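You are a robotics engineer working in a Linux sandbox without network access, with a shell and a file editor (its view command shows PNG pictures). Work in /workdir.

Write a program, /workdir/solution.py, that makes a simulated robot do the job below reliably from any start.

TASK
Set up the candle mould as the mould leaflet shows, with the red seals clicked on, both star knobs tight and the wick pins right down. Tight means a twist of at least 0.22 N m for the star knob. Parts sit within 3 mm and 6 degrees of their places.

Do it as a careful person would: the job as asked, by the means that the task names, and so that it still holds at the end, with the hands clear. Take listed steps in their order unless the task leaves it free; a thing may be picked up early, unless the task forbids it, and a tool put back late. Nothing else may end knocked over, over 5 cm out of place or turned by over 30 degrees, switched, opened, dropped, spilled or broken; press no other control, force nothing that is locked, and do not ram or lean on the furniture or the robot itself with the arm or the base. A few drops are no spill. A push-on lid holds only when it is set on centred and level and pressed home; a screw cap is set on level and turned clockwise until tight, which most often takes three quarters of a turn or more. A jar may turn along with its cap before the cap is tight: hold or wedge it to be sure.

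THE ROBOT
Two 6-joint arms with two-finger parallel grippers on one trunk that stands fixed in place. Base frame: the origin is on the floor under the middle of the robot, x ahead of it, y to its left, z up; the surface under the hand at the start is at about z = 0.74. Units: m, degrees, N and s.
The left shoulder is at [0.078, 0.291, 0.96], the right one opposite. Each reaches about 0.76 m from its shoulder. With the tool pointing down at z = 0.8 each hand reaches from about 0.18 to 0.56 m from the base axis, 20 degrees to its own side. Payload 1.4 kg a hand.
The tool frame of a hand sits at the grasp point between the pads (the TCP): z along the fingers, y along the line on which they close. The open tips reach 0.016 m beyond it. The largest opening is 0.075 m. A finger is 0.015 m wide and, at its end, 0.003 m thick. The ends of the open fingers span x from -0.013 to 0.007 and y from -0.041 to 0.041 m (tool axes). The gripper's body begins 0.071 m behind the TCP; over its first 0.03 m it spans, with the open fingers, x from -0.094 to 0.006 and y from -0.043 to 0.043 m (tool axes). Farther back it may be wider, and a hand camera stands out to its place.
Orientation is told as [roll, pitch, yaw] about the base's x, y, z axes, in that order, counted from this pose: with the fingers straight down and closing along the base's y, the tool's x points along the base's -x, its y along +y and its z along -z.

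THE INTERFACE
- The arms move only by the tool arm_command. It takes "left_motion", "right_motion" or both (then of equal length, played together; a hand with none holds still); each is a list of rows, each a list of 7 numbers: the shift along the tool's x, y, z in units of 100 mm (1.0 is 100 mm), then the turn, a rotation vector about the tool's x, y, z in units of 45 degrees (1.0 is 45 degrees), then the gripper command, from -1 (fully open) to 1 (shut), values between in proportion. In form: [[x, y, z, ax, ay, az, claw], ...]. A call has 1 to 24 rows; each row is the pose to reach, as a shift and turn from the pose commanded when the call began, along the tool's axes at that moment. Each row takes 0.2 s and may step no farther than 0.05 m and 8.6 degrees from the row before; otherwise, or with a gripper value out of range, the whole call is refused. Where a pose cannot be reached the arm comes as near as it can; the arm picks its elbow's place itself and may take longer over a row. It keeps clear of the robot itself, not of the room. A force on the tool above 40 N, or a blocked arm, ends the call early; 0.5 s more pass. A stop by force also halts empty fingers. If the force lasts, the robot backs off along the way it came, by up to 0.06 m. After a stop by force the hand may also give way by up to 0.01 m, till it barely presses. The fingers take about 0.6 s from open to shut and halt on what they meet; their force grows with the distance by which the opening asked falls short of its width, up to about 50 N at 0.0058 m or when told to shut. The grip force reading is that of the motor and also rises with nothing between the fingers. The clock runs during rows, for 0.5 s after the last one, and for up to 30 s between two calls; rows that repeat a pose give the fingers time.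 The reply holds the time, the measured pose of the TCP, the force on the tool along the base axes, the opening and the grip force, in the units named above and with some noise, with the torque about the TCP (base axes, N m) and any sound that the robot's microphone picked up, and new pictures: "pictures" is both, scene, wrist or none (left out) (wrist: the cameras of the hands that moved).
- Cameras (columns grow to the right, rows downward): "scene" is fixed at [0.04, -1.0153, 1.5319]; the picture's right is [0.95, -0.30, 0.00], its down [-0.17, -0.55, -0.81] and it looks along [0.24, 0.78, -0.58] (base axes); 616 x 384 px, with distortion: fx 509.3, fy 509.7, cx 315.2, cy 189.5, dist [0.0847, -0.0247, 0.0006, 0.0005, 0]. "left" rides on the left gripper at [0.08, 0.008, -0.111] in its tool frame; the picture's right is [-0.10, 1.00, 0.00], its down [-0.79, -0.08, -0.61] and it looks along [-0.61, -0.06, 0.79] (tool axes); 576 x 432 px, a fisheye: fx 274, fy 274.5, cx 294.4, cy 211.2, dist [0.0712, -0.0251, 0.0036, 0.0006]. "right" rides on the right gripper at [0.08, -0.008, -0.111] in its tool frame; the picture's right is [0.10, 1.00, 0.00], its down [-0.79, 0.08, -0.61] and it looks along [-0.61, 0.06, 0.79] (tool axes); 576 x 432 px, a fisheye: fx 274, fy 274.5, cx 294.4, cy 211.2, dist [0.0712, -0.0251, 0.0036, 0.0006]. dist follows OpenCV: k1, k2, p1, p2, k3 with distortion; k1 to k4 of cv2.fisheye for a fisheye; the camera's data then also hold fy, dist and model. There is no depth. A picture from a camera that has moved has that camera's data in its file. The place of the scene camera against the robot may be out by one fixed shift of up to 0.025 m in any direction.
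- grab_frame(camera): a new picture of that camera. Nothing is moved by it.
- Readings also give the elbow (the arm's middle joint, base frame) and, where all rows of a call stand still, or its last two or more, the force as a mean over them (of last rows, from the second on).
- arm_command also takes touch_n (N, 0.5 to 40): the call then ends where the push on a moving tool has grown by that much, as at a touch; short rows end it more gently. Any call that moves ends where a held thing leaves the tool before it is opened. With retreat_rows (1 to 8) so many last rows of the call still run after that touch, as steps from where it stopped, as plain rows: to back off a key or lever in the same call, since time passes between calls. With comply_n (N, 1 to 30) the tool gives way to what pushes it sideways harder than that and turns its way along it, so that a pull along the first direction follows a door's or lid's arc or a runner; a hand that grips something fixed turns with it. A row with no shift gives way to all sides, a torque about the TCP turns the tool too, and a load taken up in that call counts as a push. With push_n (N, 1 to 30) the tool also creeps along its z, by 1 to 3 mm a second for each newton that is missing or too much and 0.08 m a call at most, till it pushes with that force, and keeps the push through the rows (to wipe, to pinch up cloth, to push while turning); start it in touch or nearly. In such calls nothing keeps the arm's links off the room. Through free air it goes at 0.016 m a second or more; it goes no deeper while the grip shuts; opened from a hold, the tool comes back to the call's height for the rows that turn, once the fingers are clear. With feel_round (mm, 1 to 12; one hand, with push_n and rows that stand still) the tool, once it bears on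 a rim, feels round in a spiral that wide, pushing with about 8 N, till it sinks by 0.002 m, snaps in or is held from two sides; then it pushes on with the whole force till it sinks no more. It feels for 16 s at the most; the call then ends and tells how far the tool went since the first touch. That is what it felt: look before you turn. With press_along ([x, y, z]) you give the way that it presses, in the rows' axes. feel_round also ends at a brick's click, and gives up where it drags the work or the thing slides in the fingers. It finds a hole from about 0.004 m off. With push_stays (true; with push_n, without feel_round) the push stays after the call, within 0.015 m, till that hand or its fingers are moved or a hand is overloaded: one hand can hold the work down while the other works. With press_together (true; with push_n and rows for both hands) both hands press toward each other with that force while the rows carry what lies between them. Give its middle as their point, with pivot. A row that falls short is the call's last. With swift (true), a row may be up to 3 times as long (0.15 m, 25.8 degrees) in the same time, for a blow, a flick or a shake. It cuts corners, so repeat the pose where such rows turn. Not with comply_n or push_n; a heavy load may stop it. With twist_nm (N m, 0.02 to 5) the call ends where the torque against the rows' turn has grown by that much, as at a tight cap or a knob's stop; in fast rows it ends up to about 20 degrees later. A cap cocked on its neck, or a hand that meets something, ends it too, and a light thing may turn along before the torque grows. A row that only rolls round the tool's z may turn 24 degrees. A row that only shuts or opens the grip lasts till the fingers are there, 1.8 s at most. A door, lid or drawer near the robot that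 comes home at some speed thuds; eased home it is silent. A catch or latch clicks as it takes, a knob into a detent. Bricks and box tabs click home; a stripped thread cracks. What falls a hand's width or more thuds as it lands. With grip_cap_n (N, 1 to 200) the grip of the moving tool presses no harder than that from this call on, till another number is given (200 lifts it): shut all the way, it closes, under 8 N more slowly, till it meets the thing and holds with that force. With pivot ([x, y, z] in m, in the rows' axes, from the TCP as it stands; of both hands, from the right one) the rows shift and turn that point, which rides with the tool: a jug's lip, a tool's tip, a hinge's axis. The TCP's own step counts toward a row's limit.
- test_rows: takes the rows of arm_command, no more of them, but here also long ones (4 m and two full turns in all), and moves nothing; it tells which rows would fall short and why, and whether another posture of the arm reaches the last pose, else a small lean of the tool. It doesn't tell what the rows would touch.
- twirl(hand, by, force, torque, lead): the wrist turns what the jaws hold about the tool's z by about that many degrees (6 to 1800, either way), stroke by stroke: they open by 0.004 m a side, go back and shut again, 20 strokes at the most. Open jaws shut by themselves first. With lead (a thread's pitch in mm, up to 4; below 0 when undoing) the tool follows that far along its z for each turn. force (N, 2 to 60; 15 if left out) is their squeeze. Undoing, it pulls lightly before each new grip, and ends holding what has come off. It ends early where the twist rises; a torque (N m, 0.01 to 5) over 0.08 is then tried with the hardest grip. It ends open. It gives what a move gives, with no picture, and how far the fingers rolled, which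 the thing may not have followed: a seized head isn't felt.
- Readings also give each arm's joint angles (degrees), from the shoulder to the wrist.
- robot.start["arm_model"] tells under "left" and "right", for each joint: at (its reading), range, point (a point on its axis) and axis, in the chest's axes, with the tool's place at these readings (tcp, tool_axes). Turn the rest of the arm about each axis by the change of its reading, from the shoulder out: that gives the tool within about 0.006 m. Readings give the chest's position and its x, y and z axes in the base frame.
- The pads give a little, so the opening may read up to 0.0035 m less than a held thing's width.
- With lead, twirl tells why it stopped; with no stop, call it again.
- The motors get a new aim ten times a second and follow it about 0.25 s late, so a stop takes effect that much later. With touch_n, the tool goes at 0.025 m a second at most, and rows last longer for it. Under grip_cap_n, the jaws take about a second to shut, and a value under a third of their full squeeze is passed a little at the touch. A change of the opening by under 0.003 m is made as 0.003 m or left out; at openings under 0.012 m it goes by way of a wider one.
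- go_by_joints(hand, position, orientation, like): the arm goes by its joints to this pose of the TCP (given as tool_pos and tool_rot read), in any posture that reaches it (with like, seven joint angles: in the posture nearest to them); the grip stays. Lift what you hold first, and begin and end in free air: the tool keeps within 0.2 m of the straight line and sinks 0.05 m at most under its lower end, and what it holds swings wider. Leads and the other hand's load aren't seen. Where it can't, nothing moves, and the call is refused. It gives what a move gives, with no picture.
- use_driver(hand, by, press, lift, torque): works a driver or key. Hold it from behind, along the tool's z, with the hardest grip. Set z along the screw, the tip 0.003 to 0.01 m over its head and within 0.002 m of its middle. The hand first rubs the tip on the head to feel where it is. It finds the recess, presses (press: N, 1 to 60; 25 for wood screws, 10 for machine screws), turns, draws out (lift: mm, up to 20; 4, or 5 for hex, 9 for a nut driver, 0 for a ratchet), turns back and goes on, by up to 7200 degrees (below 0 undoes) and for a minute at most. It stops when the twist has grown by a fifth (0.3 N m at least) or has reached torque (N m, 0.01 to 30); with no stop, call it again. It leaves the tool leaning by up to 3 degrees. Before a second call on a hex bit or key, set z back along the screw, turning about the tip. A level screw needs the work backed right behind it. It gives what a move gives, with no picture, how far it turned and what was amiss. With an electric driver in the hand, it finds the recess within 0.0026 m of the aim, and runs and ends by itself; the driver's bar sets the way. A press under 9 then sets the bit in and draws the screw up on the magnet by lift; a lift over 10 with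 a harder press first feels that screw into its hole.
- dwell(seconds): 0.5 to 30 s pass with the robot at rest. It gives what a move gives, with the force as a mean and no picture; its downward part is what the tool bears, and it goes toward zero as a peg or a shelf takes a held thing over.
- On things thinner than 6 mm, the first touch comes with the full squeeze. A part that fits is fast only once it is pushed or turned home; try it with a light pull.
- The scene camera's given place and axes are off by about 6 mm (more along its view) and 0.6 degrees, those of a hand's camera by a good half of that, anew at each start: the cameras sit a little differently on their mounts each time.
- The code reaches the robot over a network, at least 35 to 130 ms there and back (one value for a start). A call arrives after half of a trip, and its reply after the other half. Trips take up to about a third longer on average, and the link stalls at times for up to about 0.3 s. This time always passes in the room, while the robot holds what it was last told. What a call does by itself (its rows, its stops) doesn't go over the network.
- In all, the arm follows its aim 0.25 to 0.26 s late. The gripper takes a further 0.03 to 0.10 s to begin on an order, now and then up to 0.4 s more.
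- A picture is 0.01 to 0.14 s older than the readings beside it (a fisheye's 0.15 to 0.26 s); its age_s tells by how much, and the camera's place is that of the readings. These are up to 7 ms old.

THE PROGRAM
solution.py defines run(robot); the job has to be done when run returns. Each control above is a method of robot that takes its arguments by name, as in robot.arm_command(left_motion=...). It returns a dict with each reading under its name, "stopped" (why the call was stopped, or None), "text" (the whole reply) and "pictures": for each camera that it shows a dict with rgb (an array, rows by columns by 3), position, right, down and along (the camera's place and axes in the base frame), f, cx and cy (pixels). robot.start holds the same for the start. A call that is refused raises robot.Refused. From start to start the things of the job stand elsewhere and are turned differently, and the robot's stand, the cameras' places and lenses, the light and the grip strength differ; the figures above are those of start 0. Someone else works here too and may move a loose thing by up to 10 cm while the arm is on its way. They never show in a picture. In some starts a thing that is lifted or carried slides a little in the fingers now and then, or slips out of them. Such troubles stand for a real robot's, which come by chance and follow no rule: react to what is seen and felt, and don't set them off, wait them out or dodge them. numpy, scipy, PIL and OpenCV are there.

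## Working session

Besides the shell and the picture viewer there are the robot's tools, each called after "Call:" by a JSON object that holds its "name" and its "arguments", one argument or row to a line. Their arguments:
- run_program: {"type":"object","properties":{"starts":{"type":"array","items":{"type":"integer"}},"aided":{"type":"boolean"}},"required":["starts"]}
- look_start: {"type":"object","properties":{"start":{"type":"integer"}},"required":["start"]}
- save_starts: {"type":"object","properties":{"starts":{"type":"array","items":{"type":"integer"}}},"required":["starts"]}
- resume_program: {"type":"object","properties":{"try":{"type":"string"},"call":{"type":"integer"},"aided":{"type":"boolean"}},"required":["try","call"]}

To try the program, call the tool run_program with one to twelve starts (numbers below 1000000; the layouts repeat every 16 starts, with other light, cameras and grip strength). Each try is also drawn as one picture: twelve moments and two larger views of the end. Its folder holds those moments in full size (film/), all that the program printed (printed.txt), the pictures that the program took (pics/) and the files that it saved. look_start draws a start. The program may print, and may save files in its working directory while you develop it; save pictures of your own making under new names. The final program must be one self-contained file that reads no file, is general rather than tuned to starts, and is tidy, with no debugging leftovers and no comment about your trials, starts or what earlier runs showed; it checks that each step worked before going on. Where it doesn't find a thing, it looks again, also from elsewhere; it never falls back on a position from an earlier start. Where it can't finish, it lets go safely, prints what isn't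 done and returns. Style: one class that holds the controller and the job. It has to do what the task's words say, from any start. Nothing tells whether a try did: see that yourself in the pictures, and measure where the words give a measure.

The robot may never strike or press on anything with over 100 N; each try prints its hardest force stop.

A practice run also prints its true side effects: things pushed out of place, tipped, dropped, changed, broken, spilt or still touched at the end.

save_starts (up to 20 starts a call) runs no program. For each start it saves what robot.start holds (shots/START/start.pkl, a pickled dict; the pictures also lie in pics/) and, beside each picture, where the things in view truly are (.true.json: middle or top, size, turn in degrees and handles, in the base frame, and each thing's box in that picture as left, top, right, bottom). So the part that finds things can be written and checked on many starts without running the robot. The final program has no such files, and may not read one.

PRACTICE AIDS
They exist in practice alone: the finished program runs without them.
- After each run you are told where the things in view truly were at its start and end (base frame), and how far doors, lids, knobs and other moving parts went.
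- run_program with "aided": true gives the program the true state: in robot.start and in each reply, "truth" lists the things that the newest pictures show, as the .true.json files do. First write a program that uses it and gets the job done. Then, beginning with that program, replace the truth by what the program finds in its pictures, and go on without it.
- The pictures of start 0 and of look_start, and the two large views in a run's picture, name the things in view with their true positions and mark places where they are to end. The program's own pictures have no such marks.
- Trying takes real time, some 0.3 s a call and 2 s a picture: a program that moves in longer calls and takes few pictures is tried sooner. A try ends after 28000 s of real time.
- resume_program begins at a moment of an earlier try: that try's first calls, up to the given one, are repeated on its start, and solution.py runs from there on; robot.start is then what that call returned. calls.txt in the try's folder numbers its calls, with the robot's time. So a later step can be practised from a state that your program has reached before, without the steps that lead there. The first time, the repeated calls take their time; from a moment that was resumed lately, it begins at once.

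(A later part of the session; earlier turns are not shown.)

```bash
cd /workdir && ls && wc -l src/*.py solution.py && cat build.sh && cat src/a_geo.py
```

```text
build.sh
dev
mont.py
pics
runs
shots
solution.py
src
start0
tl.sh
up.py
v
   383 src/a_geo.py
   284 src/b_shapes.py
   690 src/c_job.py
  1462 solution.py
  2819 total
#!/bin/bash
# build.sh            -> solution.py with harness;  build.sh RUN CALL -> with replay;  build.sh final -> clean
cd /workdir
cat src/a_geo.py src/b_shapes.py src/c_job.py > solution.py
[ "$1" = final ] && exit 0
cat dev/harness.py >> solution.py
[ -n "$1" ] && echo "REPLAY = ('$1', $2)" >> solution.py
[ -f dev/extra.py ] && cat dev/extra.py >> solution.py
python3 -c "import ast;ast.parse(open('solution.py').read())"
"""Set up the candle mould: seals, tubes, pouring plate, star knobs, wick bar, wick pins.

The arms' readings are some degrees out, so each arm is first calibrated against the mould base
as its hand camera sees it. From then on all poses are in the mould's frame: the origin is on the
table under the middle of the base, x points away from the robot, y along the base, z up.
Parts are measured by fitting their edges to the hand pictures, on the table and in the fingers.
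"""
from functools import lru_cache
from itertools import groupby, permutations, product
from types import SimpleNamespace as Record

import cv2
import numpy as np
from scipy.optimize import least_squares
from scipy.spatial import ConvexHull
from scipy.spatial.transform import Rotation

MM = 0.001
DEG = np.pi / 180
X, Y, Z = np.eye(3)
DOWN = np.diag([-1.0, 1.0, -1.0])
SIDE = {"left": 1, "right": -1}
TABLE_Z = 0.74
OPEN = 0.075
TIP = 0.0155


# ---------------------------------------------------------------- poses and arm kinematics

def pose(position=(0, 0, 0), axes=np.eye(3)):
    T = np.eye(4)
    T[:3, :3], T[:3, 3] = axes, position
    return T


def inverse(T):
    return pose(-T[:3, :3].T @ T[:3, 3], T[:3, :3].T)


def apply(T, points):
    return np.asarray(points) @ T[:3, :3].T + T[:3, 3]


def turn(vector):
    return cv2.Rodrigues(np.array(vector, float))[0]


def twist(six):
    return pose(six[:3], turn(six[3:6]))


def untwist(T):
    return np.r_[T[:3, 3], Rotation.from_matrix(T[:3, :3]).as_rotvec()]


def blend(A, B, share):
    return A @ twist(share * untwist(inverse(A) @ B))


def shifted(T, shift):
    return pose(T[:3, 3] + shift, T[:3, :3])


def turned(T, vector, about):
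    """T turned about an axis through the point `about`."""
    return pose(about, turn(vector)) @ pose(-np.asarray(about)) @ T


def flat(x, y, z=0.0, yaw=0.0):
    return pose((x, y, z), turn(yaw * Z))


def heading(T):
    return np.arctan2(T[1, 0], T[0, 0])


def slant(T):
    return np.arccos(np.clip(T[2, 2], -1, 1))


def pointing(yaw, tilt=0.0, roll=0.0):
    """Tool axes: the fingers point down, tilted away from the camera, which looks toward yaw."""
    return turn(yaw * Z) @ turn(-tilt * Y) @ turn(roll * X) @ DOWN


def spread(xy, z, tilt, yaw):
    """Standard deviations of a pose, from millimetres and degrees."""
    return np.array([xy * MM, xy * MM, z * MM, tilt * DEG, tilt * DEG, yaw * DEG])


UPPER_ARM = 0.264
FOREARM = np.array([0.245, 0.0, 0.06])
WRIST_DROP = 0.074
WRIST_TO_TCP = np.array([-0.044, 0.0, -0.1663])
JOINT_LOW = np.array([-140, -80, 24, -84, 8, -114]) * DEG
JOINT_HIGH = np.array([165, 112, 158, 84, 172, 114]) * DEG


def arm_root(hand):
    return np.array([0.06, 0.3 * SIDE[hand], 0.96])


def forward(hand, q):
    """The tool pose at the joint angles q, in the robot's frame."""
    side = SIDE[hand]
    swing, pitch = turn(-side * q[0] * Z), turn((q[1] + q[2] + q[3] - np.pi) * Y)
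    wrist = (0.02 * X + turn(q[1] * Y) @ (UPPER_ARM * Z) + turn((q[1] + q[2] - np.pi / 2) * Y) @ FOREARM
             - pitch @ (WRIST_DROP * Z))
    axes = swing @ pitch @ turn(side * (q[4] - np.pi / 2) * X) @ turn(side * q[5] * Z)
    return pose(arm_root(hand) + swing @ wrist + axes @ WRIST_TO_TCP, axes @ DOWN)


def joints(hand, T):
    """The joint angles for a tool pose; the elbow comes out straight if it is too far."""
    side, axes = SIDE[hand], T[:3, :3] @ DOWN
    wrist = T[:3, 3] - axes @ WRIST_TO_TCP - arm_root(hand)
    swing = np.arctan2(wrist[1], wrist[0])
    M = turn(-swing * Z) @ axes
    pitch, lean, roll = np.arctan2(M[0, 2], M[2, 2]), np.arcsin(-M[1, 2]), np.arctan2(M[1, 0], M[1, 1])
    out = np.hypot(wrist[0], wrist[1]) + WRIST_DROP * np.sin(pitch) - 0.02
    up = wrist[2] + WRIST_DROP * np.cos(pitch)
    a, b = UPPER_ARM, np.linalg.norm(FOREARM)
    bend = np.arccos(np.clip((out ** 2 + up ** 2 - a * a - b * b) / (2 * a * b), -1, 1))
    shoulder = np.arctan2(out, up) - np.arctan2(b * np.sin(bend), a + b * np.cos(bend))
    elbow = bend + np.arctan2(FOREARM[2], FOREARM[0])
    return np.array([-side * swing, shoulder, elbow, pitch + np.pi - shoulder - elbow,
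                     np.pi / 2 + side * lean, side * roll])


# ---------------------------------------------------------------- convex solids

def solid(corners):
    corners = np.array(corners, float)
    planes = np.unique(ConvexHull(corners).equations.round(6), axis=0)
    return Record(corners=corners, planes=planes)


def block(x0, x1, y0, y1, z0, z1):
    return solid([(x, y, z) for x in (x0, x1) for y in (y0, y1) for z in (z0, z1)])


def column(y, z0, z1, r0, r1=None):
    angles = np.arange(16) * np.pi / 8
    return solid([(r * np.cos(a), y + r * np.sin(a), z) for a in angles for r, z in ((r0, z0), (r1 or r0, z1))])


def surface(solids, step=5 * MM):
    """Points all over the faces of the solids."""
    points = []
    for body in solids:
        for corners in body.corners[ConvexHull(body.corners).simplices]:
            n = int(np.linalg.norm(corners - np.roll(corners, 1, 0), axis=1).max() / step) + 1
            points.append(np.array([(i, j, n - i - j) for i in range(n + 1) for j in range(n + 1 - i)]) / n @ corners)
    points = np.vstack(points)
    return points[np.unique((points / step).round(), axis=0, return_index=True)[1]]


def hidden(points, eye, solids, margin):
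    """Which points the solids, grown by margin, hide from the eye."""
    out = np.zeros(len(points), bool)
    for body in solids:
        normals, offsets = body.planes[:, :3], body.planes[:, 3] - margin
        start, end = points @ normals.T + offsets, normals @ eye + offsets
        crossing = start / np.where(np.abs(start - end) < 1e-9, 1e-9, start - end)
        enter = np.where(start > 0, crossing, 0).max(1)
        leave = np.where(end > 0, crossing, 1).min(1)
        out |= (enter < leave) & ~((start > 0) & (end > 0)).any(1)
    return out


def clearance(points, solids):
    """A lower bound of the distance between the points and the solids."""
    return min((points @ b.planes[:, :3].T + b.planes[:, 3]).max(1).min(initial=1.0) for b in solids)


FINGER_SECTIONS = ((-0.011, 0.0055, 0.003, TIP), (-0.034, 0.0055, 0.009, -0.009),
                   (-0.060, 0.0055, 0.020, -0.034), (-0.094, 0.0055, 0.027, -0.050),
                   (-0.094, 0.0055, 0.027, -0.075))
HAND_BODY = [block(-0.094, 0.006, -0.046, 0.046, -0.101, -0.061), block(-0.080, -0.010, -0.036, 0.036, -0.25, -0.10)]
CAMERA_BODY = [block(0.0, 0.080, -0.018, 0.018, -0.135, -0.115), block(0.062, 0.108, -0.026, 0.026, -0.145, -0.100)]
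LINE_OF_SIGHT = [solid([(0.08, side * 0.012, -0.111) for side in (-1, 1)]
                       + [(x, side * 0.018, z) for x, z in ((0.012, -0.04), (0.04, -0.015)) for side in (-1, 1)])]


@lru_cache(maxsize=None)
def finger_solids(width_mm):
    half = width_mm * MM / 2
    return [solid([(x, side * (half + y), z) for x0, x1, thick, z in pair for x in (x0, x1) for y in (0, thick)])
            for side in (-1, 1) for pair in zip(FINGER_SECTIONS, FINGER_SECTIONS[1:])]


def hand_solids(width):
    return finger_solids(round(width / MM)) + HAND_BODY


@lru_cache(maxsize=None)
def hand_points(width):
    return surface(hand_solids(width) + CAMERA_BODY, 25 * MM)


ROBOT_BODY = [block(-0.2, 0.162, -0.5, 0.5, 0.6, 0.85)] + [
    solid(column(0, -0.16, 0.12, 0.075).corners + arm_root(hand)) for hand in SIDE]


def slack(hand, q, width=0.0):
    """How far the arm is from the end of a joint's useful range, or the hand from the robot (2 mm a degree)."""
    angle = min((q - JOINT_LOW).min(), (JOINT_HIGH - q).min())
    if angle <= 0:
        return angle
    return min(angle, clearance(apply(forward(hand, q), hand_points(width)), ROBOT_BODY) * DEG / (2 * MM))


# ---------------------------------------------------------------- pictures and edge fitting

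# A cue is the direction in which the colour inside an edge differs from the colour outside it.
ANY = np.zeros(3)
LIGHT = np.array([0.3, 0.59, 0.11])
DARK = -LIGHT
RED = np.array([1.0, -1.0, 0.0])
BLUE = np.array([0.0, -1.0, 1.0])
YELLOW = np.array([0.5, 0.5, -1.0])
BLUR = 0.5


def make_view(picture, hand, width):
    """A hand picture with its lens and its read pose; colours are relative to the table's mat."""
    rgb = cv2.GaussianBlur(picture["rgb"].astype(np.float32), (0, 0), 0.6)
    green = (rgb[..., 1] > 1.08 * np.maximum(rgb[..., 0], rgb[..., 2])) & (rgb[..., 1] > 60)
    mat = np.median(rgb[green], axis=0) if green.sum() > 500 else np.array([105, 135, 100], np.float32)
    u, _, vt = np.linalg.svd(np.array([picture["right"], picture["down"], picture["along"]]).T)
    return Record(hand=hand, width=width, colour=rgb / mat, mat=mat, read=pose(picture["position"], u @ vt),
                  focus=np.array([picture["f"], picture["fy"]]), centre=np.array([picture["cx"], picture["cy"]]),
                  warp=np.r_[np.asarray(picture["dist"])[3::-1], 1.0], camera=None, tool=None, held=[])


def project(view, points):
    """Pixels of points that are given in the camera's frame."""
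    radius = np.hypot(points[..., 0], points[..., 1]) + 1e-12
    angle = np.arctan2(radius, points[..., 2])
    bent = angle * np.polyval(view.warp, np.minimum(angle, 1.6) ** 2)
    return points[..., :2] * (bent / radius)[..., None] * view.focus + view.centre


def rays(view, pixels):
    offset = (np.asarray(pixels, float) - view.centre) / view.focus
    bent = np.linalg.norm(offset, axis=-1) + 1e-12
    angle = bent
    for _ in range(8):
        angle = bent / np.polyval(view.warp, angle ** 2)
    return np.concatenate([offset * (np.sin(angle) / bent)[..., None], np.cos(angle)[..., None]], -1)


def sample(image, pixels):
    pixels = pixels.astype(np.float32)
    return cv2.remap(image, pixels[..., 0], pixels[..., 1], cv2.INTER_CUBIC, borderMode=cv2.BORDER_REPLICATE)


def in_picture(view, pixels):
    size = np.array(view.colour.shape[1::-1])
    return ((pixels > 3) & (pixels < size - 4)).all(-1) & (np.linalg.norm(pixels - view.centre, axis=-1) < 296)


def segment(a, b, cue, step=3 * MM):
    """Edge points as rows of position, tangent and cue; the inside is to the left of the tangent."""
    a, b = np.array(a, float), np.array(b, float)
    length = np.linalg.norm(b - a)
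    count = max(2, round(length / step))
    points = a + (np.arange(count)[:, None] + 0.5) / count * (b - a)
    return np.hstack([points, np.tile(np.r_[(b - a) / length, cue], (count, 1))])


def ring(y, z, radius, cue, step=2 * MM, lobes=0, depth=0.0):
    angles = np.linspace(0, 2 * np.pi, max(14, round(2 * np.pi * radius / step)), endpoint=False)
    r, slope = radius + depth * (np.cos(lobes * angles) - 1), -depth * lobes * np.sin(lobes * angles)
    out, along = (np.c_[np.cos(a), np.sin(a), 0 * a] for a in (angles, angles + np.pi / 2))
    tangents = along + out * (slope / r)[:, None]
    tangents /= np.linalg.norm(tangents, axis=1)[:, None]
    return np.hstack([out * r[:, None] + (0, y, z), tangents, np.tile(cue, (len(angles), 1))])


def flanks(eye, y, z0, z1, r0, r1, cue, step=3 * MM):
    """The two outline edges of an upright cylinder or cone."""
    toward = eye[:2] - (0, y)
    at_eye = r0 + (r1 - r0) * (eye[2] - z0) / (z1 - z0)
    opening = np.arccos(np.clip(at_eye / (np.linalg.norm(toward) + 1e-9), -1, 1))
    edges = []
    for side in (1, -1):
        angle = np.arctan2(toward[1], toward[0]) + side * opening
        ends = [(r * np.cos(angle), y + r * np.sin(angle), z) for r, z in ((r0, z0), (r1, z1))]
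        edges.append(segment(*ends[::side], cue, step))
    return np.vstack(edges)


def rectangle(half_x, half_y, z, cue):
    corners = [(half_x, -half_y, z), (half_x, half_y, z), (-half_x, half_y, z), (-half_x, -half_y, z)]
    return np.vstack([segment(corners[i - 1], corners[i], cue) for i in range(4)])


def facing(edges, eye):
    """For the level edges of an upright wall: how squarely the wall's outside faces the eye."""
    toward = eye - edges[:, :3]
    return np.cross(edges[:, 3:6], toward)[:, 2] / -np.linalg.norm(toward, axis=1)


def outline(eye, top, foot, crease=None):
    """What shows of an upright body: the far part of its top edge and the near part of its foot."""
    edges = [top[facing(top, eye) < 0.03], foot[facing(foot, eye) > 0.03]]
    return np.vstack(edges + ([] if crease is None else [crease[facing(crease, eye) > 0.2]]))


def visible_edges(view, shape, T, others):
    """The edges of a shape at pose T that nothing hides; others are (solids, pose) pairs."""
    eye = apply(inverse(T), view.camera[:3, 3])
    edges = shape.edges(eye)
    edges = edges[in_picture(view, project(view, apply(inverse(view.camera) @ T, edges[:, :3])))]
    edges = edges[~hidden(edges[:, :3], eye, shape.solids, -0.4 * MM)]
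    for solids, place, margin in [(hand_solids(view.width), view.tool, 1.0 * MM), *view.held, *others]:
        to_other = inverse(place) @ T
        edges = edges[~hidden(apply(to_other, edges[:, :3]), apply(to_other, eye), solids, margin)]
    return edges


def edge_profiles(view, M, edges, reach):
    """Pixels, inward normals, and the edge strength at each offset along the normals."""
    pixels = project(view, apply(M, edges[:, :3]))
    tangents = project(view, apply(M, edges[:, :3] + 1e-4 * edges[:, 3:6])) - pixels
    tangents /= np.linalg.norm(tangents, axis=1)[:, None] + 1e-12
    normals = np.c_[tangents[:, 1], -tangents[:, 0]]
    offsets = np.arange(-reach - 1, reach + 1.01, 0.25)
    lines = pixels[:, None] + offsets[:, None] * normals[:, None]
    colours = sum(sample(view.colour, lines + along * tangents[:, None]) for along in (-0.8, 0, 0.8)) / 3
    change = colours[:, 4:] - colours[:, :-4]
    cues = edges[:, 6:9]
    strength = np.where(cues.any(1)[:, None], np.einsum("nsc,nc->ns", change, cues),
                        np.linalg.norm(change, axis=2) / np.sqrt(3))
    return pixels, normals, offsets[2:-2], strength


def match_edges(view, M, edges, reach):
    """For each edge point the best edge in the picture: its pixel, the normal and a weight."""
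    pixels, normals, offsets, strength = edge_profiles(view, M, edges, reach)
    peaks = np.zeros_like(strength)
    middle = strength[:, 1:-1]
    peaks[:, 1:-1] = middle * ((middle >= strength[:, 2:]) & (middle > strength[:, :-2]))
    peaks = np.maximum(peaks, 0) * np.exp(-(offsets / reach) ** 2)
    rows, best = np.arange(len(edges)), np.clip(peaks.argmax(1), 1, len(offsets) - 2)
    a, b, c = (strength[rows, best + k] for k in (-1, 0, 1))
    found = offsets[best] + 0.25 * np.clip(0.5 * (a - c) / (a - 2 * b + c - 1e-9), -1, 1)
    return pixels + found[:, None] * normals, normals, np.clip((peaks[rows, best] - 0.01) / 0.03, 0, 1)


def fit(views, shape, guess, sigma, about=None, reaches=(5, 3, 2, 1.5), others=(), start=None):
    """Fit a shape's pose to the pictures; sigma holds it near the guess, in the frame `about`.

    A seventh unknown takes up the blur, which moves all edges inward or outward alike.
    Gives the pose, its covariance, the share of the visible edge points found, and their number.
    """
    about = guess if about is None else about
    inside = inverse(about) @ guess
    state = np.zeros(7) if start is None else np.r_[untwist(inverse(about) @ start @ inverse(inside)), 0.0]
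    prior = np.diag(1 / np.r_[sigma, BLUR] ** 2)
    for reach in reaches:
        T, terms = about @ twist(state) @ inside, []
        for view in views:
            edges = visible_edges(view, shape, T, others)
            edges = edges[edges[:, 6:].any(1) | (reach < 6)]
            if len(edges):
                terms.append((view, edges, *match_edges(view, inverse(view.camera) @ T, edges, reach)))
        for _ in range(3):
            normal, slope, hits, seen = prior.copy(), prior @ state, 0.0, 0
            probes = [about @ twist(state[:6] + step) @ inside for step in np.vstack([np.zeros(6), 1e-6 * np.eye(6)])]
            for view, edges, found, normals, weight in terms:
                to_camera, signed = inverse(view.camera), edges[:, 6:].any(1)
                miss = [((project(view, apply(to_camera @ P, edges[:, :3])) - found) * normals).sum(1) for P in probes]
                J = np.c_[(np.array(miss[1:]) - miss[0]).T / 1e-6, signed]
                error = miss[0] + state[6] * signed
                trust = weight / (1 + (4 * error / reach) ** 2) / (0.45 * reach) ** 2
                normal += J.T @ (J * trust[:, None])
                slope += J.T @ (trust * error)
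                hits, seen = hits + (weight * (np.abs(error) < 0.9)).sum(), seen + len(edges)
            state = state - np.linalg.solve(normal, slope)
    return Record(pose=about @ twist(state) @ inside, covariance=np.linalg.inv(normal)[:6, :6],
                  score=hits / max(seen, 1), seen=seen, blur=state[6])
```

```bash
cd /workdir && cat src/b_shapes.py
```

```text
# ---------------------------------------------------------------- the parts

# Each part's origin is under its middle; z is up and y runs along it.
STUDS = (30 * MM, -30 * MM)
POSTS = (93 * MM, -93 * MM)
BASE_TOP = 13 * MM
STUD_TOP = 18.7 * MM
SHOULDER = 93.6 * MM
THREAD_TOP = 109.5 * MM
PILOT_TOP = 133 * MM
PLATE_FLOOR = 5 * MM
KNOB_DOWN = 99.8 * MM


def base_edges(eye):
    cue = (BLUE + DARK) / 2
    edges = [outline(eye, rectangle(40.5 * MM, 110.3 * MM, 12.2 * MM, cue), rectangle(39.8 * MM, 109.9 * MM, 3.1 * MM, cue),
                     rectangle(39 * MM, 109.2 * MM, 12.8 * MM, LIGHT))]
    edges += [ring(y, STUD_TOP, 5.8 * MM, LIGHT) for y in STUDS]
    for y in POSTS:
        edges += [flanks(eye, y, BASE_TOP, SHOULDER, 6.3 * MM, 6.3 * MM, ANY), ring(y, SHOULDER, 6.2 * MM, LIGHT),
                  flanks(eye, y, SHOULDER, THREAD_TOP, 2.6 * MM, 2.6 * MM, ANY, 2 * MM),
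                  flanks(eye, y, THREAD_TOP, PILOT_TOP - 3 * MM, 2.1 * MM, 2.1 * MM, ANY, 2 * MM)]
    return np.vstack(edges)


def seal_edges(eye):
    return np.vstack([outline(eye, ring(0, 18.7 * MM, 20.55 * MM, RED), ring(0, 0.6 * MM, 20.75 * MM, RED)),
                      flanks(eye, 0, 2 * MM, 17 * MM, 20.75 * MM, 20.75 * MM, RED), ring(0, 9.2 * MM, 1.7 * MM, DARK)])


def tube_edges(eye):
    return np.vstack([ring(0, 80 * MM, 25 * MM, LIGHT), ring(0, 80 * MM, 21.8 * MM, DARK),
                      flanks(eye, 0, 10 * MM, 78 * MM, 25 * MM, 25 * MM, ANY)])


def plate_edges(eye):
    cue = (RED + YELLOW) / 2
    floor, foot = (rectangle(29 * MM, 106 * MM, z, cue) for z in (PLATE_FLOOR, 0))
    ends = np.abs(floor[:, 1]) > 59 * MM
    rim = rectangle(29 * MM, 58.4 * MM, 14 * MM, cue)
    edges = [outline(eye, np.vstack([floor[ends], rim[np.abs(rim[:, 4]) > 0.5]]), foot),
             rectangle(29 * MM, 58.4 * MM, 14 * MM, ANY)[np.abs(rim[:, 3]) > 0.5]]
    edges += [ring(y, PLATE_FLOOR, 20 * MM, ANY) for y in STUDS]
    edges += [ring(y, PLATE_FLOOR, 3.5 * MM, ANY, 1 * MM) for y in POSTS]
    return np.vstack(edges)


def knob_edges(eye):
    top, foot = (ring(0, z, 16.75 * MM, DARK, 1.5 * MM, 6, 1.28 * MM) for z in (19.8 * MM, 7.8 * MM))
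    top[facing(top, eye) > 0, 6:] = ANY
    return np.vstack([top, foot[facing(foot, eye) > 0], ring(0, 19.8 * MM, 3.2 * MM, DARK, 1 * MM)])


def bar_edges(eye):
    top, foot = rectangle(9 * MM, 106 * MM, 12 * MM, (RED + 3 * LIGHT) / 3), rectangle(9 * MM, 106 * MM, 0, RED)
    edges = [outline(eye, top, foot, rectangle(9 * MM, 106 * MM, 12 * MM, LIGHT))]
    edges += [ring(y, 12 * MM, 1.9 * MM, DARK, 0.8 * MM) for y in STUDS]
    edges += [ring(y, 12 * MM, 2.7 * MM, ANY, 0.8 * MM) for y in POSTS]
    return np.vstack(edges)


def pin_edges(eye):
    top, foot = (ring(0, z, 6.8 * MM, YELLOW, 1.2 * MM) for z in (128.3 * MM, 112 * MM))
    return np.vstack([outline(eye, top, foot), flanks(eye, 0, 112 * MM, 128 * MM, 6.8 * MM, 6.8 * MM, YELLOW, 1.5 * MM),
                      flanks(eye, 0, 2 * MM, 112 * MM, 1.45 * MM, 1.45 * MM, ANY)])


def stand_edges(eye):
    top, foot = (rectangle(22.5 * MM, 45 * MM, z, RED) for z in (45 * MM, 0))
    return outline(eye, top, foot, rectangle(22.5 * MM, 45 * MM, 45 * MM, LIGHT))


def kind(name, edges, solids, face, colour, tolerance, symmetry, rest=0.0):
    """A kind of part. It is searched for by its top face: half width, half length (0 if round), height.

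    Its colour there is the brightness and the ratios of red and of blue to green, against the mat's.
    """
    points = surface(solids)
    return Record(name=name, edges=edges, solids=solids, points=points, face=np.array(face) * MM,
                  top=max(points[:, 2].max(), face[2] * MM), long=symmetry == 2,
                  colour=np.log(colour), tolerance=np.array(tolerance), symmetry=symmetry, rest=rest)


def handling(shape, width, low, rise, ys, z, gap, proud, push):
    """How a part is gripped (its width, the height of the fingertips on it), how far it is lifted straight,
    where it belongs on the mould, how far above that it is lined up, how far above that it may come
    to rest before it is pressed home, and with what force that is done."""
    vars(shape).update(width=width * MM, low=low * MM, rise=rise * MM, gap=gap * MM, proud=proud * MM, push=push,
                       places=[flat(0, y, z * MM) for y in ys])


BASE = kind("mould base", base_edges,
            [block(-39.5 * MM, 39.5 * MM, -109.5 * MM, 109.5 * MM, 3 * MM, 12.5 * MM)]
            + [column(y, 0, STUD_TOP, 5.7 * MM) for y in STUDS]
            + [column(y, 0, z, r * MM) for y in POSTS for z, r in ((SHOULDER, 6.3), (THREAD_TOP, 2.9), (PILOT_TOP, 2.2))],
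            (40, 110, 12), (0.8, 1.06, 1.43), (0.5, 0.08, 0.1), 2)
SEAL = kind("seal", seal_edges, [column(0, 0, 9 * MM, 21 * MM)], (20, 0, 19), (0.44, 3.05, 1.03), (0.6, 0.25, 0.15), 24)
TUBE = kind("tube", tube_edges, [column(0, 0, 80 * MM, 25 * MM)], (20, 0, 80), (0.28, 1.07, 1.07), (0.35, 0.15, 0.2), 24)
PLATE = kind("pouring plate", plate_edges,
             [block(-29 * MM, 29 * MM, -106 * MM, 106 * MM, 0, PLATE_FLOOR)]
             + [block(x * MM, (x + 2.6) * MM, -58.5 * MM, 58.4 * MM, 0, 14 * MM) for x in (-29, 26.4)]
             + [block(-29 * MM, 29 * MM, y * MM, (y + 2.6) * MM, 0, 14 * MM) for y in (-58.4, 55.8)],
             (29, 106, 6), (0.8, 1.85, 0.76), (0.8, 0.2, 0.14), 2)
KNOB = kind("star knob", knob_edges, [column(0, 8 * MM, 20 * MM, 15.5 * MM), column(0, 0, 8 * MM, 7 * MM)],
            (15, 0, 18), (0.45, 1.19, 1.24), (0.55, 0.1, 0.12), 24)
BAR = kind("wick bar", bar_edges, [block(-9 * MM, 9 * MM, -106 * MM, 106 * MM, 0, 12 * MM)],
           (9, 106, 12), (1.25, 1.39, 0.92), (0.35, 0.1, 0.1), 2)
PIN = kind("wick pin", pin_edges, [column(0, 0, 112 * MM, 1.45 * MM), column(0, 112 * MM, 129 * MM, 6.8 * MM)],
           (7, 0, 128), (0.95, 1.5, 0.47), (0.6, 0.16, 0.3), 24, rest=6 * MM)
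STAND = kind("pin block", stand_edges, [block(-22.5 * MM, 22.5 * MM, -45 * MM, 45 * MM, 0, 45 * MM)],
             (22.5, 45, 45), (0.75, 1.72, 0.86), (0.6, 0.12, 0.12), 2)

handling(SEAL, width=42, low=5, rise=20, ys=STUDS, z=13.6, gap=9.5, proud=7, push=28)
handling(TUBE, width=50, low=60, rise=20, ys=STUDS, z=13.6, gap=23.5, proud=7.5, push=9)
handling(PLATE, width=58, low=3, rise=30, ys=[0], z=94.5, gap=43, proud=4, push=7)
handling(KNOB, width=34, low=6, rise=20, ys=POSTS, z=106, gap=31, proud=4, push=3)
handling(BAR, width=18, low=2.5, rise=25, ys=[0], z=119.7, gap=17, proud=5, push=7)
handling(PIN, width=14, low=115, rise=54, ys=STUDS, z=19.8, gap=116, proud=7, push=12)


# ---------------------------------------------------------------- searching the table

CELL = 2 * MM
WORK_AREA = np.array([-0.30, 0.26, -0.46, 0.46])
MATS = (((1, 1, 1), (0.9, 0.09, 0.12)), ((0.7, 0.95, 1.55), (0.9, 0.15, 0.2)))


def open_sight(view):
    """A mask of the pixels that the hand and the lens's rim leave free."""
    pixels = np.stack(np.meshgrid(np.arange(1.5, view.colour.shape[1], 4), np.arange(1.5, view.colour.shape[0], 4)), -1)
    to_tool = inverse(view.tool) @ view.camera
    far = apply(to_tool, rays(view, pixels).reshape(-1, 3))
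    covered = hidden(far, to_tool[:3, 3], hand_solids(view.width), 3 * MM).reshape(pixels.shape[:2])
    free = (in_picture(view, pixels) & ~covered).astype(np.float32)
    return cv2.resize(free, view.colour.shape[1::-1], interpolation=cv2.INTER_NEAREST)


def likeness(view, colour, tolerance):
    logs = np.log(np.maximum(view.colour, 0.02))
    features = logs[..., [1, 0, 2]] - logs[..., 1:2] * np.float32((0, 1, 1))
    return np.exp(-0.5 * (((features - colour) / tolerance) ** 2).sum(-1) ** 2 / 3).astype(np.float32)


def table_grid(area, z):
    x, y = np.meshgrid(np.arange(area[0], area[1], CELL), np.arange(area[2], area[3], CELL), indexing="ij")
    return np.stack([x, y, np.full_like(x, z)], -1)


def chart(views, grid, colour, tolerance):
    """How like the colour the grid's points look, as a mean over the views that see them from above."""
    total, weights = 0.0, 0.005
    for view in views:
        pixels = project(view, apply(inverse(view.camera), grid)).astype(np.float32)
        offset = view.camera[:3, 3] - grid
        steep = np.clip(offset[..., 2] / np.linalg.norm(offset, axis=-1) - 0.4, 0, 1)
        weight = cv2.remap(open_sight(view), pixels, None, cv2.INTER_NEAREST) * steep ** 2
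        total = total + weight * cv2.remap(likeness(view, colour, tolerance), pixels, None, cv2.INTER_LINEAR)
        weights = weights + weight
    return np.float32(total / weights)


def find_clutter(views, parts):
    """Points on whatever else stands around the mats; it is taken to rise as steeply as the leaflet."""
    grid = table_grid(WORK_AREA + (-0.1, 0.15, -0.1, 0.1), 0)
    taken = np.uint8(sum(chart(views, grid, np.log(colour), tolerance) for colour, tolerance in MATS) < 0.2)
    for part in parts:
        local = np.abs(apply(inverse(part.pose), grid)[..., :2])
        taken[(local < np.abs(part.shape.points[:, :2]).max(0) + 10 * MM).all(-1)] = 0
    taken = cv2.morphologyEx(taken, cv2.MORPH_OPEN, cv2.getStructuringElement(cv2.MORPH_ELLIPSE, (25, 25)))
    grid[..., 2] = np.minimum(22 * MM + 1.4 * CELL * cv2.distanceTransform(taken, cv2.DIST_L2, 3), 0.28)
    return grid[::4, ::4][taken[::4, ::4] > 0]


def search(views, shape, area, count):
    """Places in the area (x from, x to, y from, y to) that look like the shape's top face, the best first."""
    half_x, half_y, z = shape.face
    grid = table_grid(area, z)
    like = chart(views, grid, shape.colour, shape.tolerance)
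    size = int((np.hypot(half_x, half_y) + 10 * MM) / CELL)
    x, y = np.mgrid[-size:size + 1, -size:size + 1] * CELL
    yaws, scores = np.arange(-90, 90, 3 if half_y else 180) * DEG, []
    for yaw in yaws:
        across, along = np.abs(x * np.cos(yaw) + y * np.sin(yaw)), np.abs(y * np.cos(yaw) - x * np.sin(yaw))
        outside = np.maximum(across - half_x, along - half_y) if half_y else np.hypot(x, y) - half_x
        inner, band = outside < 0, (outside > 3 * MM) & (outside < 9 * MM)
        scores.append(cv2.filter2D(like, -1, inner / inner.sum() - band / band.sum(), borderType=cv2.BORDER_CONSTANT))
    best, places = np.max(scores, 0), []
    while len(places) < count and best.max() > 0.15:
        i, j = np.unravel_index(best.argmax(), best.shape)
        places.append((best[i, j], flat(*grid[i, j, :2], 0, yaws[np.argmax([s[i, j] for s in scores])])))
        best[np.linalg.norm(grid - grid[i, j], axis=-1) < max(1.8 * half_x, 0.4 * half_y, 15 * MM)] = 0
    return places


# ---------------------------------------------------------------- arm calibration

# Unknowns of an arm: the place of the robot against the mould, joint offsets, the place of the hand.
ARM_PRIOR = np.r_[0.1, 0.1, 0.015, 1 * DEG, 1 * DEG, 10 * DEG, np.array([1, 0.5, 0.8, 2.5, 1.5, 2.5]) * DEG,
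                  spread(0.8, 1.5, 0.3, 0.3)]
ARM_SCATTER = spread(0.25, 0.3, 0.06, 0.06)
JOINT_PLAY = 0.1 * DEG
JOINT_SOFTNESS = np.array([0, 0.045, 0.03, 0.37, 0.8, 0]) * DEG
ROUGH_MOULD = pose((0.435, -0.15, TABLE_Z))


def sag(hand, q):
    """How far the joints give under the arm's weight; the sums are masses times lever arms."""
    side, pitch = SIDE[hand], turn((q[1] + q[2] + q[3] - np.pi) * Y)
    gripper = turn(side * (q[4] - np.pi / 2) * X) @ turn(side * q[5] * Z) @ (-0.012, 0, -0.047)
    wrist = pitch[0] @ (gripper + (0.0135, 0, -0.104))
    elbow = wrist + turn((q[1] + q[2] - np.pi / 2) * Y)[0] @ (0.5, 0, 0.143)
    torque = 9.81 * np.array([0, elbow + 0.855 * np.sin(q[1]), elbow, wrist, -side * gripper[1] * pitch[0, 0], 0])
    return JOINT_SOFTNESS * torque + JOINT_PLAY * np.tanh(torque / 0.08)


def hand_pose(hand, errors, q):
    """Where the fingers are in the mould's frame, if the joints read q."""
    q = q + errors[6:12]
    return twist(errors[:6]) @ inverse(ROUGH_MOULD) @ forward(hand, q + sag(hand, q)) @ twist(errors[12:])


def hand_angles(hand, errors, T):
    q = joints(hand, ROUGH_MOULD @ inverse(twist(errors[:6])) @ T @ inverse(twist(errors[12:])))
    return q - sag(hand, q) - errors[6:12]


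def calibrate(hand, errors, eye, sights):
    """The arm's errors that explain best where its camera saw the base: sights of angles, pose and weights."""
    def misfit(values):
        misses = [s.weights @ untwist(s.camera @ inverse(hand_pose(hand, values, s.angles) @ eye)) for s in sights]
        return np.concatenate([miss / (1 + miss @ miss / 20) ** 0.25 for miss in misses] + [values / ARM_PRIOR])
    return least_squares(misfit, errors, x_scale=ARM_PRIOR, max_nfev=8).x


def find_fingertips(views, eye):
    """The camera's true pose on the hand, from where the open fingers' tips show in its pictures."""
    light = np.percentile([view.colour[..., 1] for view in views], 70, axis=0).astype(np.float32)
    tips, pixels = np.array([(0.006, side * 0.0392, TIP) for side in (-1, 1)]), []
    for expected in project(views[0], apply(inverse(eye), tips)):
        grid = expected + np.stack(np.meshgrid(np.arange(-30, 30, 0.25), np.arange(-22, 30, 0.25)), -1)
        patch = sample(light, grid)
        labels = cv2.connectedComponents(np.uint8(patch < np.percentile(patch, (3, 70)).mean()))[1]
        finger = labels == np.bincount(labels[-1], minlength=2)[1:].argmax() + 1
        top = finger.any(1).argmax()
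        pixels.append((grid[top:top + 10][finger[top:top + 10]][:, 0].mean(), grid[top, 0, 1]))

    def misfit(error):
        seen = project(views[0], apply(inverse(eye @ twist(error)), tips))
        return np.r_[(seen - pixels).ravel() / 0.3, error / spread(2.5, 2.5, 0.35, 0.35)]
    return eye @ twist(least_squares(misfit, np.zeros(6), x_scale=MM).x)


# ---------------------------------------------------------------- the tip of a held pin

def find_pin_tip(view, T):
    """The pixel of the tip of the pin at about T, where the thin line of its shaft ends; None if unclear."""
    near, far = project(view, apply(inverse(view.camera) @ T, [(0, 0, 30 * MM), (0, 0, 0)]))
    along = (far - near) / np.linalg.norm(far - near)
    steps = np.arange(-40, 40, 0.25)
    line = far + steps[:, None] * along + np.array([-3, 0, 3])[:, None, None] * (-along[1], along[0])
    left, middle, right = np.sqrt(np.maximum(sample(view.colour, line), 0))
    ridge = np.minimum(*(np.linalg.norm(middle - side, axis=1) for side in (left, right)))
    ends = np.arange(36, len(steps) - 12)
    jump, *beside = (np.linalg.norm(colour[ends + 6] - colour[ends - 6], axis=1) for colour in (middle, left, right))
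    before = np.min([ridge[ends - back] for back in range(6, 37, 3)], axis=0)
    scores = np.minimum(before, jump - np.minimum(*beside)) - ridge[ends + 7]
    end = ends[(scores * np.exp(-0.5 * (steps[ends] / 20) ** 2)).argmax()]
    if scores[end - ends[0]] < 0.06:
        return None
    change = np.diff(middle[end - 10:end + 11], axis=0) @ (middle[end + 6] - middle[end - 6])
    weights = np.maximum(change - change.max() / 3, 0)
    return far + (weights @ (steps[end - 10:end + 10] + 0.125) / weights.sum() - 1.4) * along


def pin_toward(view, T, pixel):
    """The pin's pose T, swung about its head till its tip shows at the pixel."""
    length = 120 * MM
    head, eye, ray = apply(T, length * Z), view.camera[:3, 3], view.camera[:3, :3] @ rays(view, pixel)
    nearest = eye + ray * (ray @ (head - eye))
    tip = nearest + ray * np.sqrt(max(0, length ** 2 - (head - nearest) @ (head - nearest)))
    return turned(T, np.cross(T[:3, 2], (head - tip) / length), head)
```

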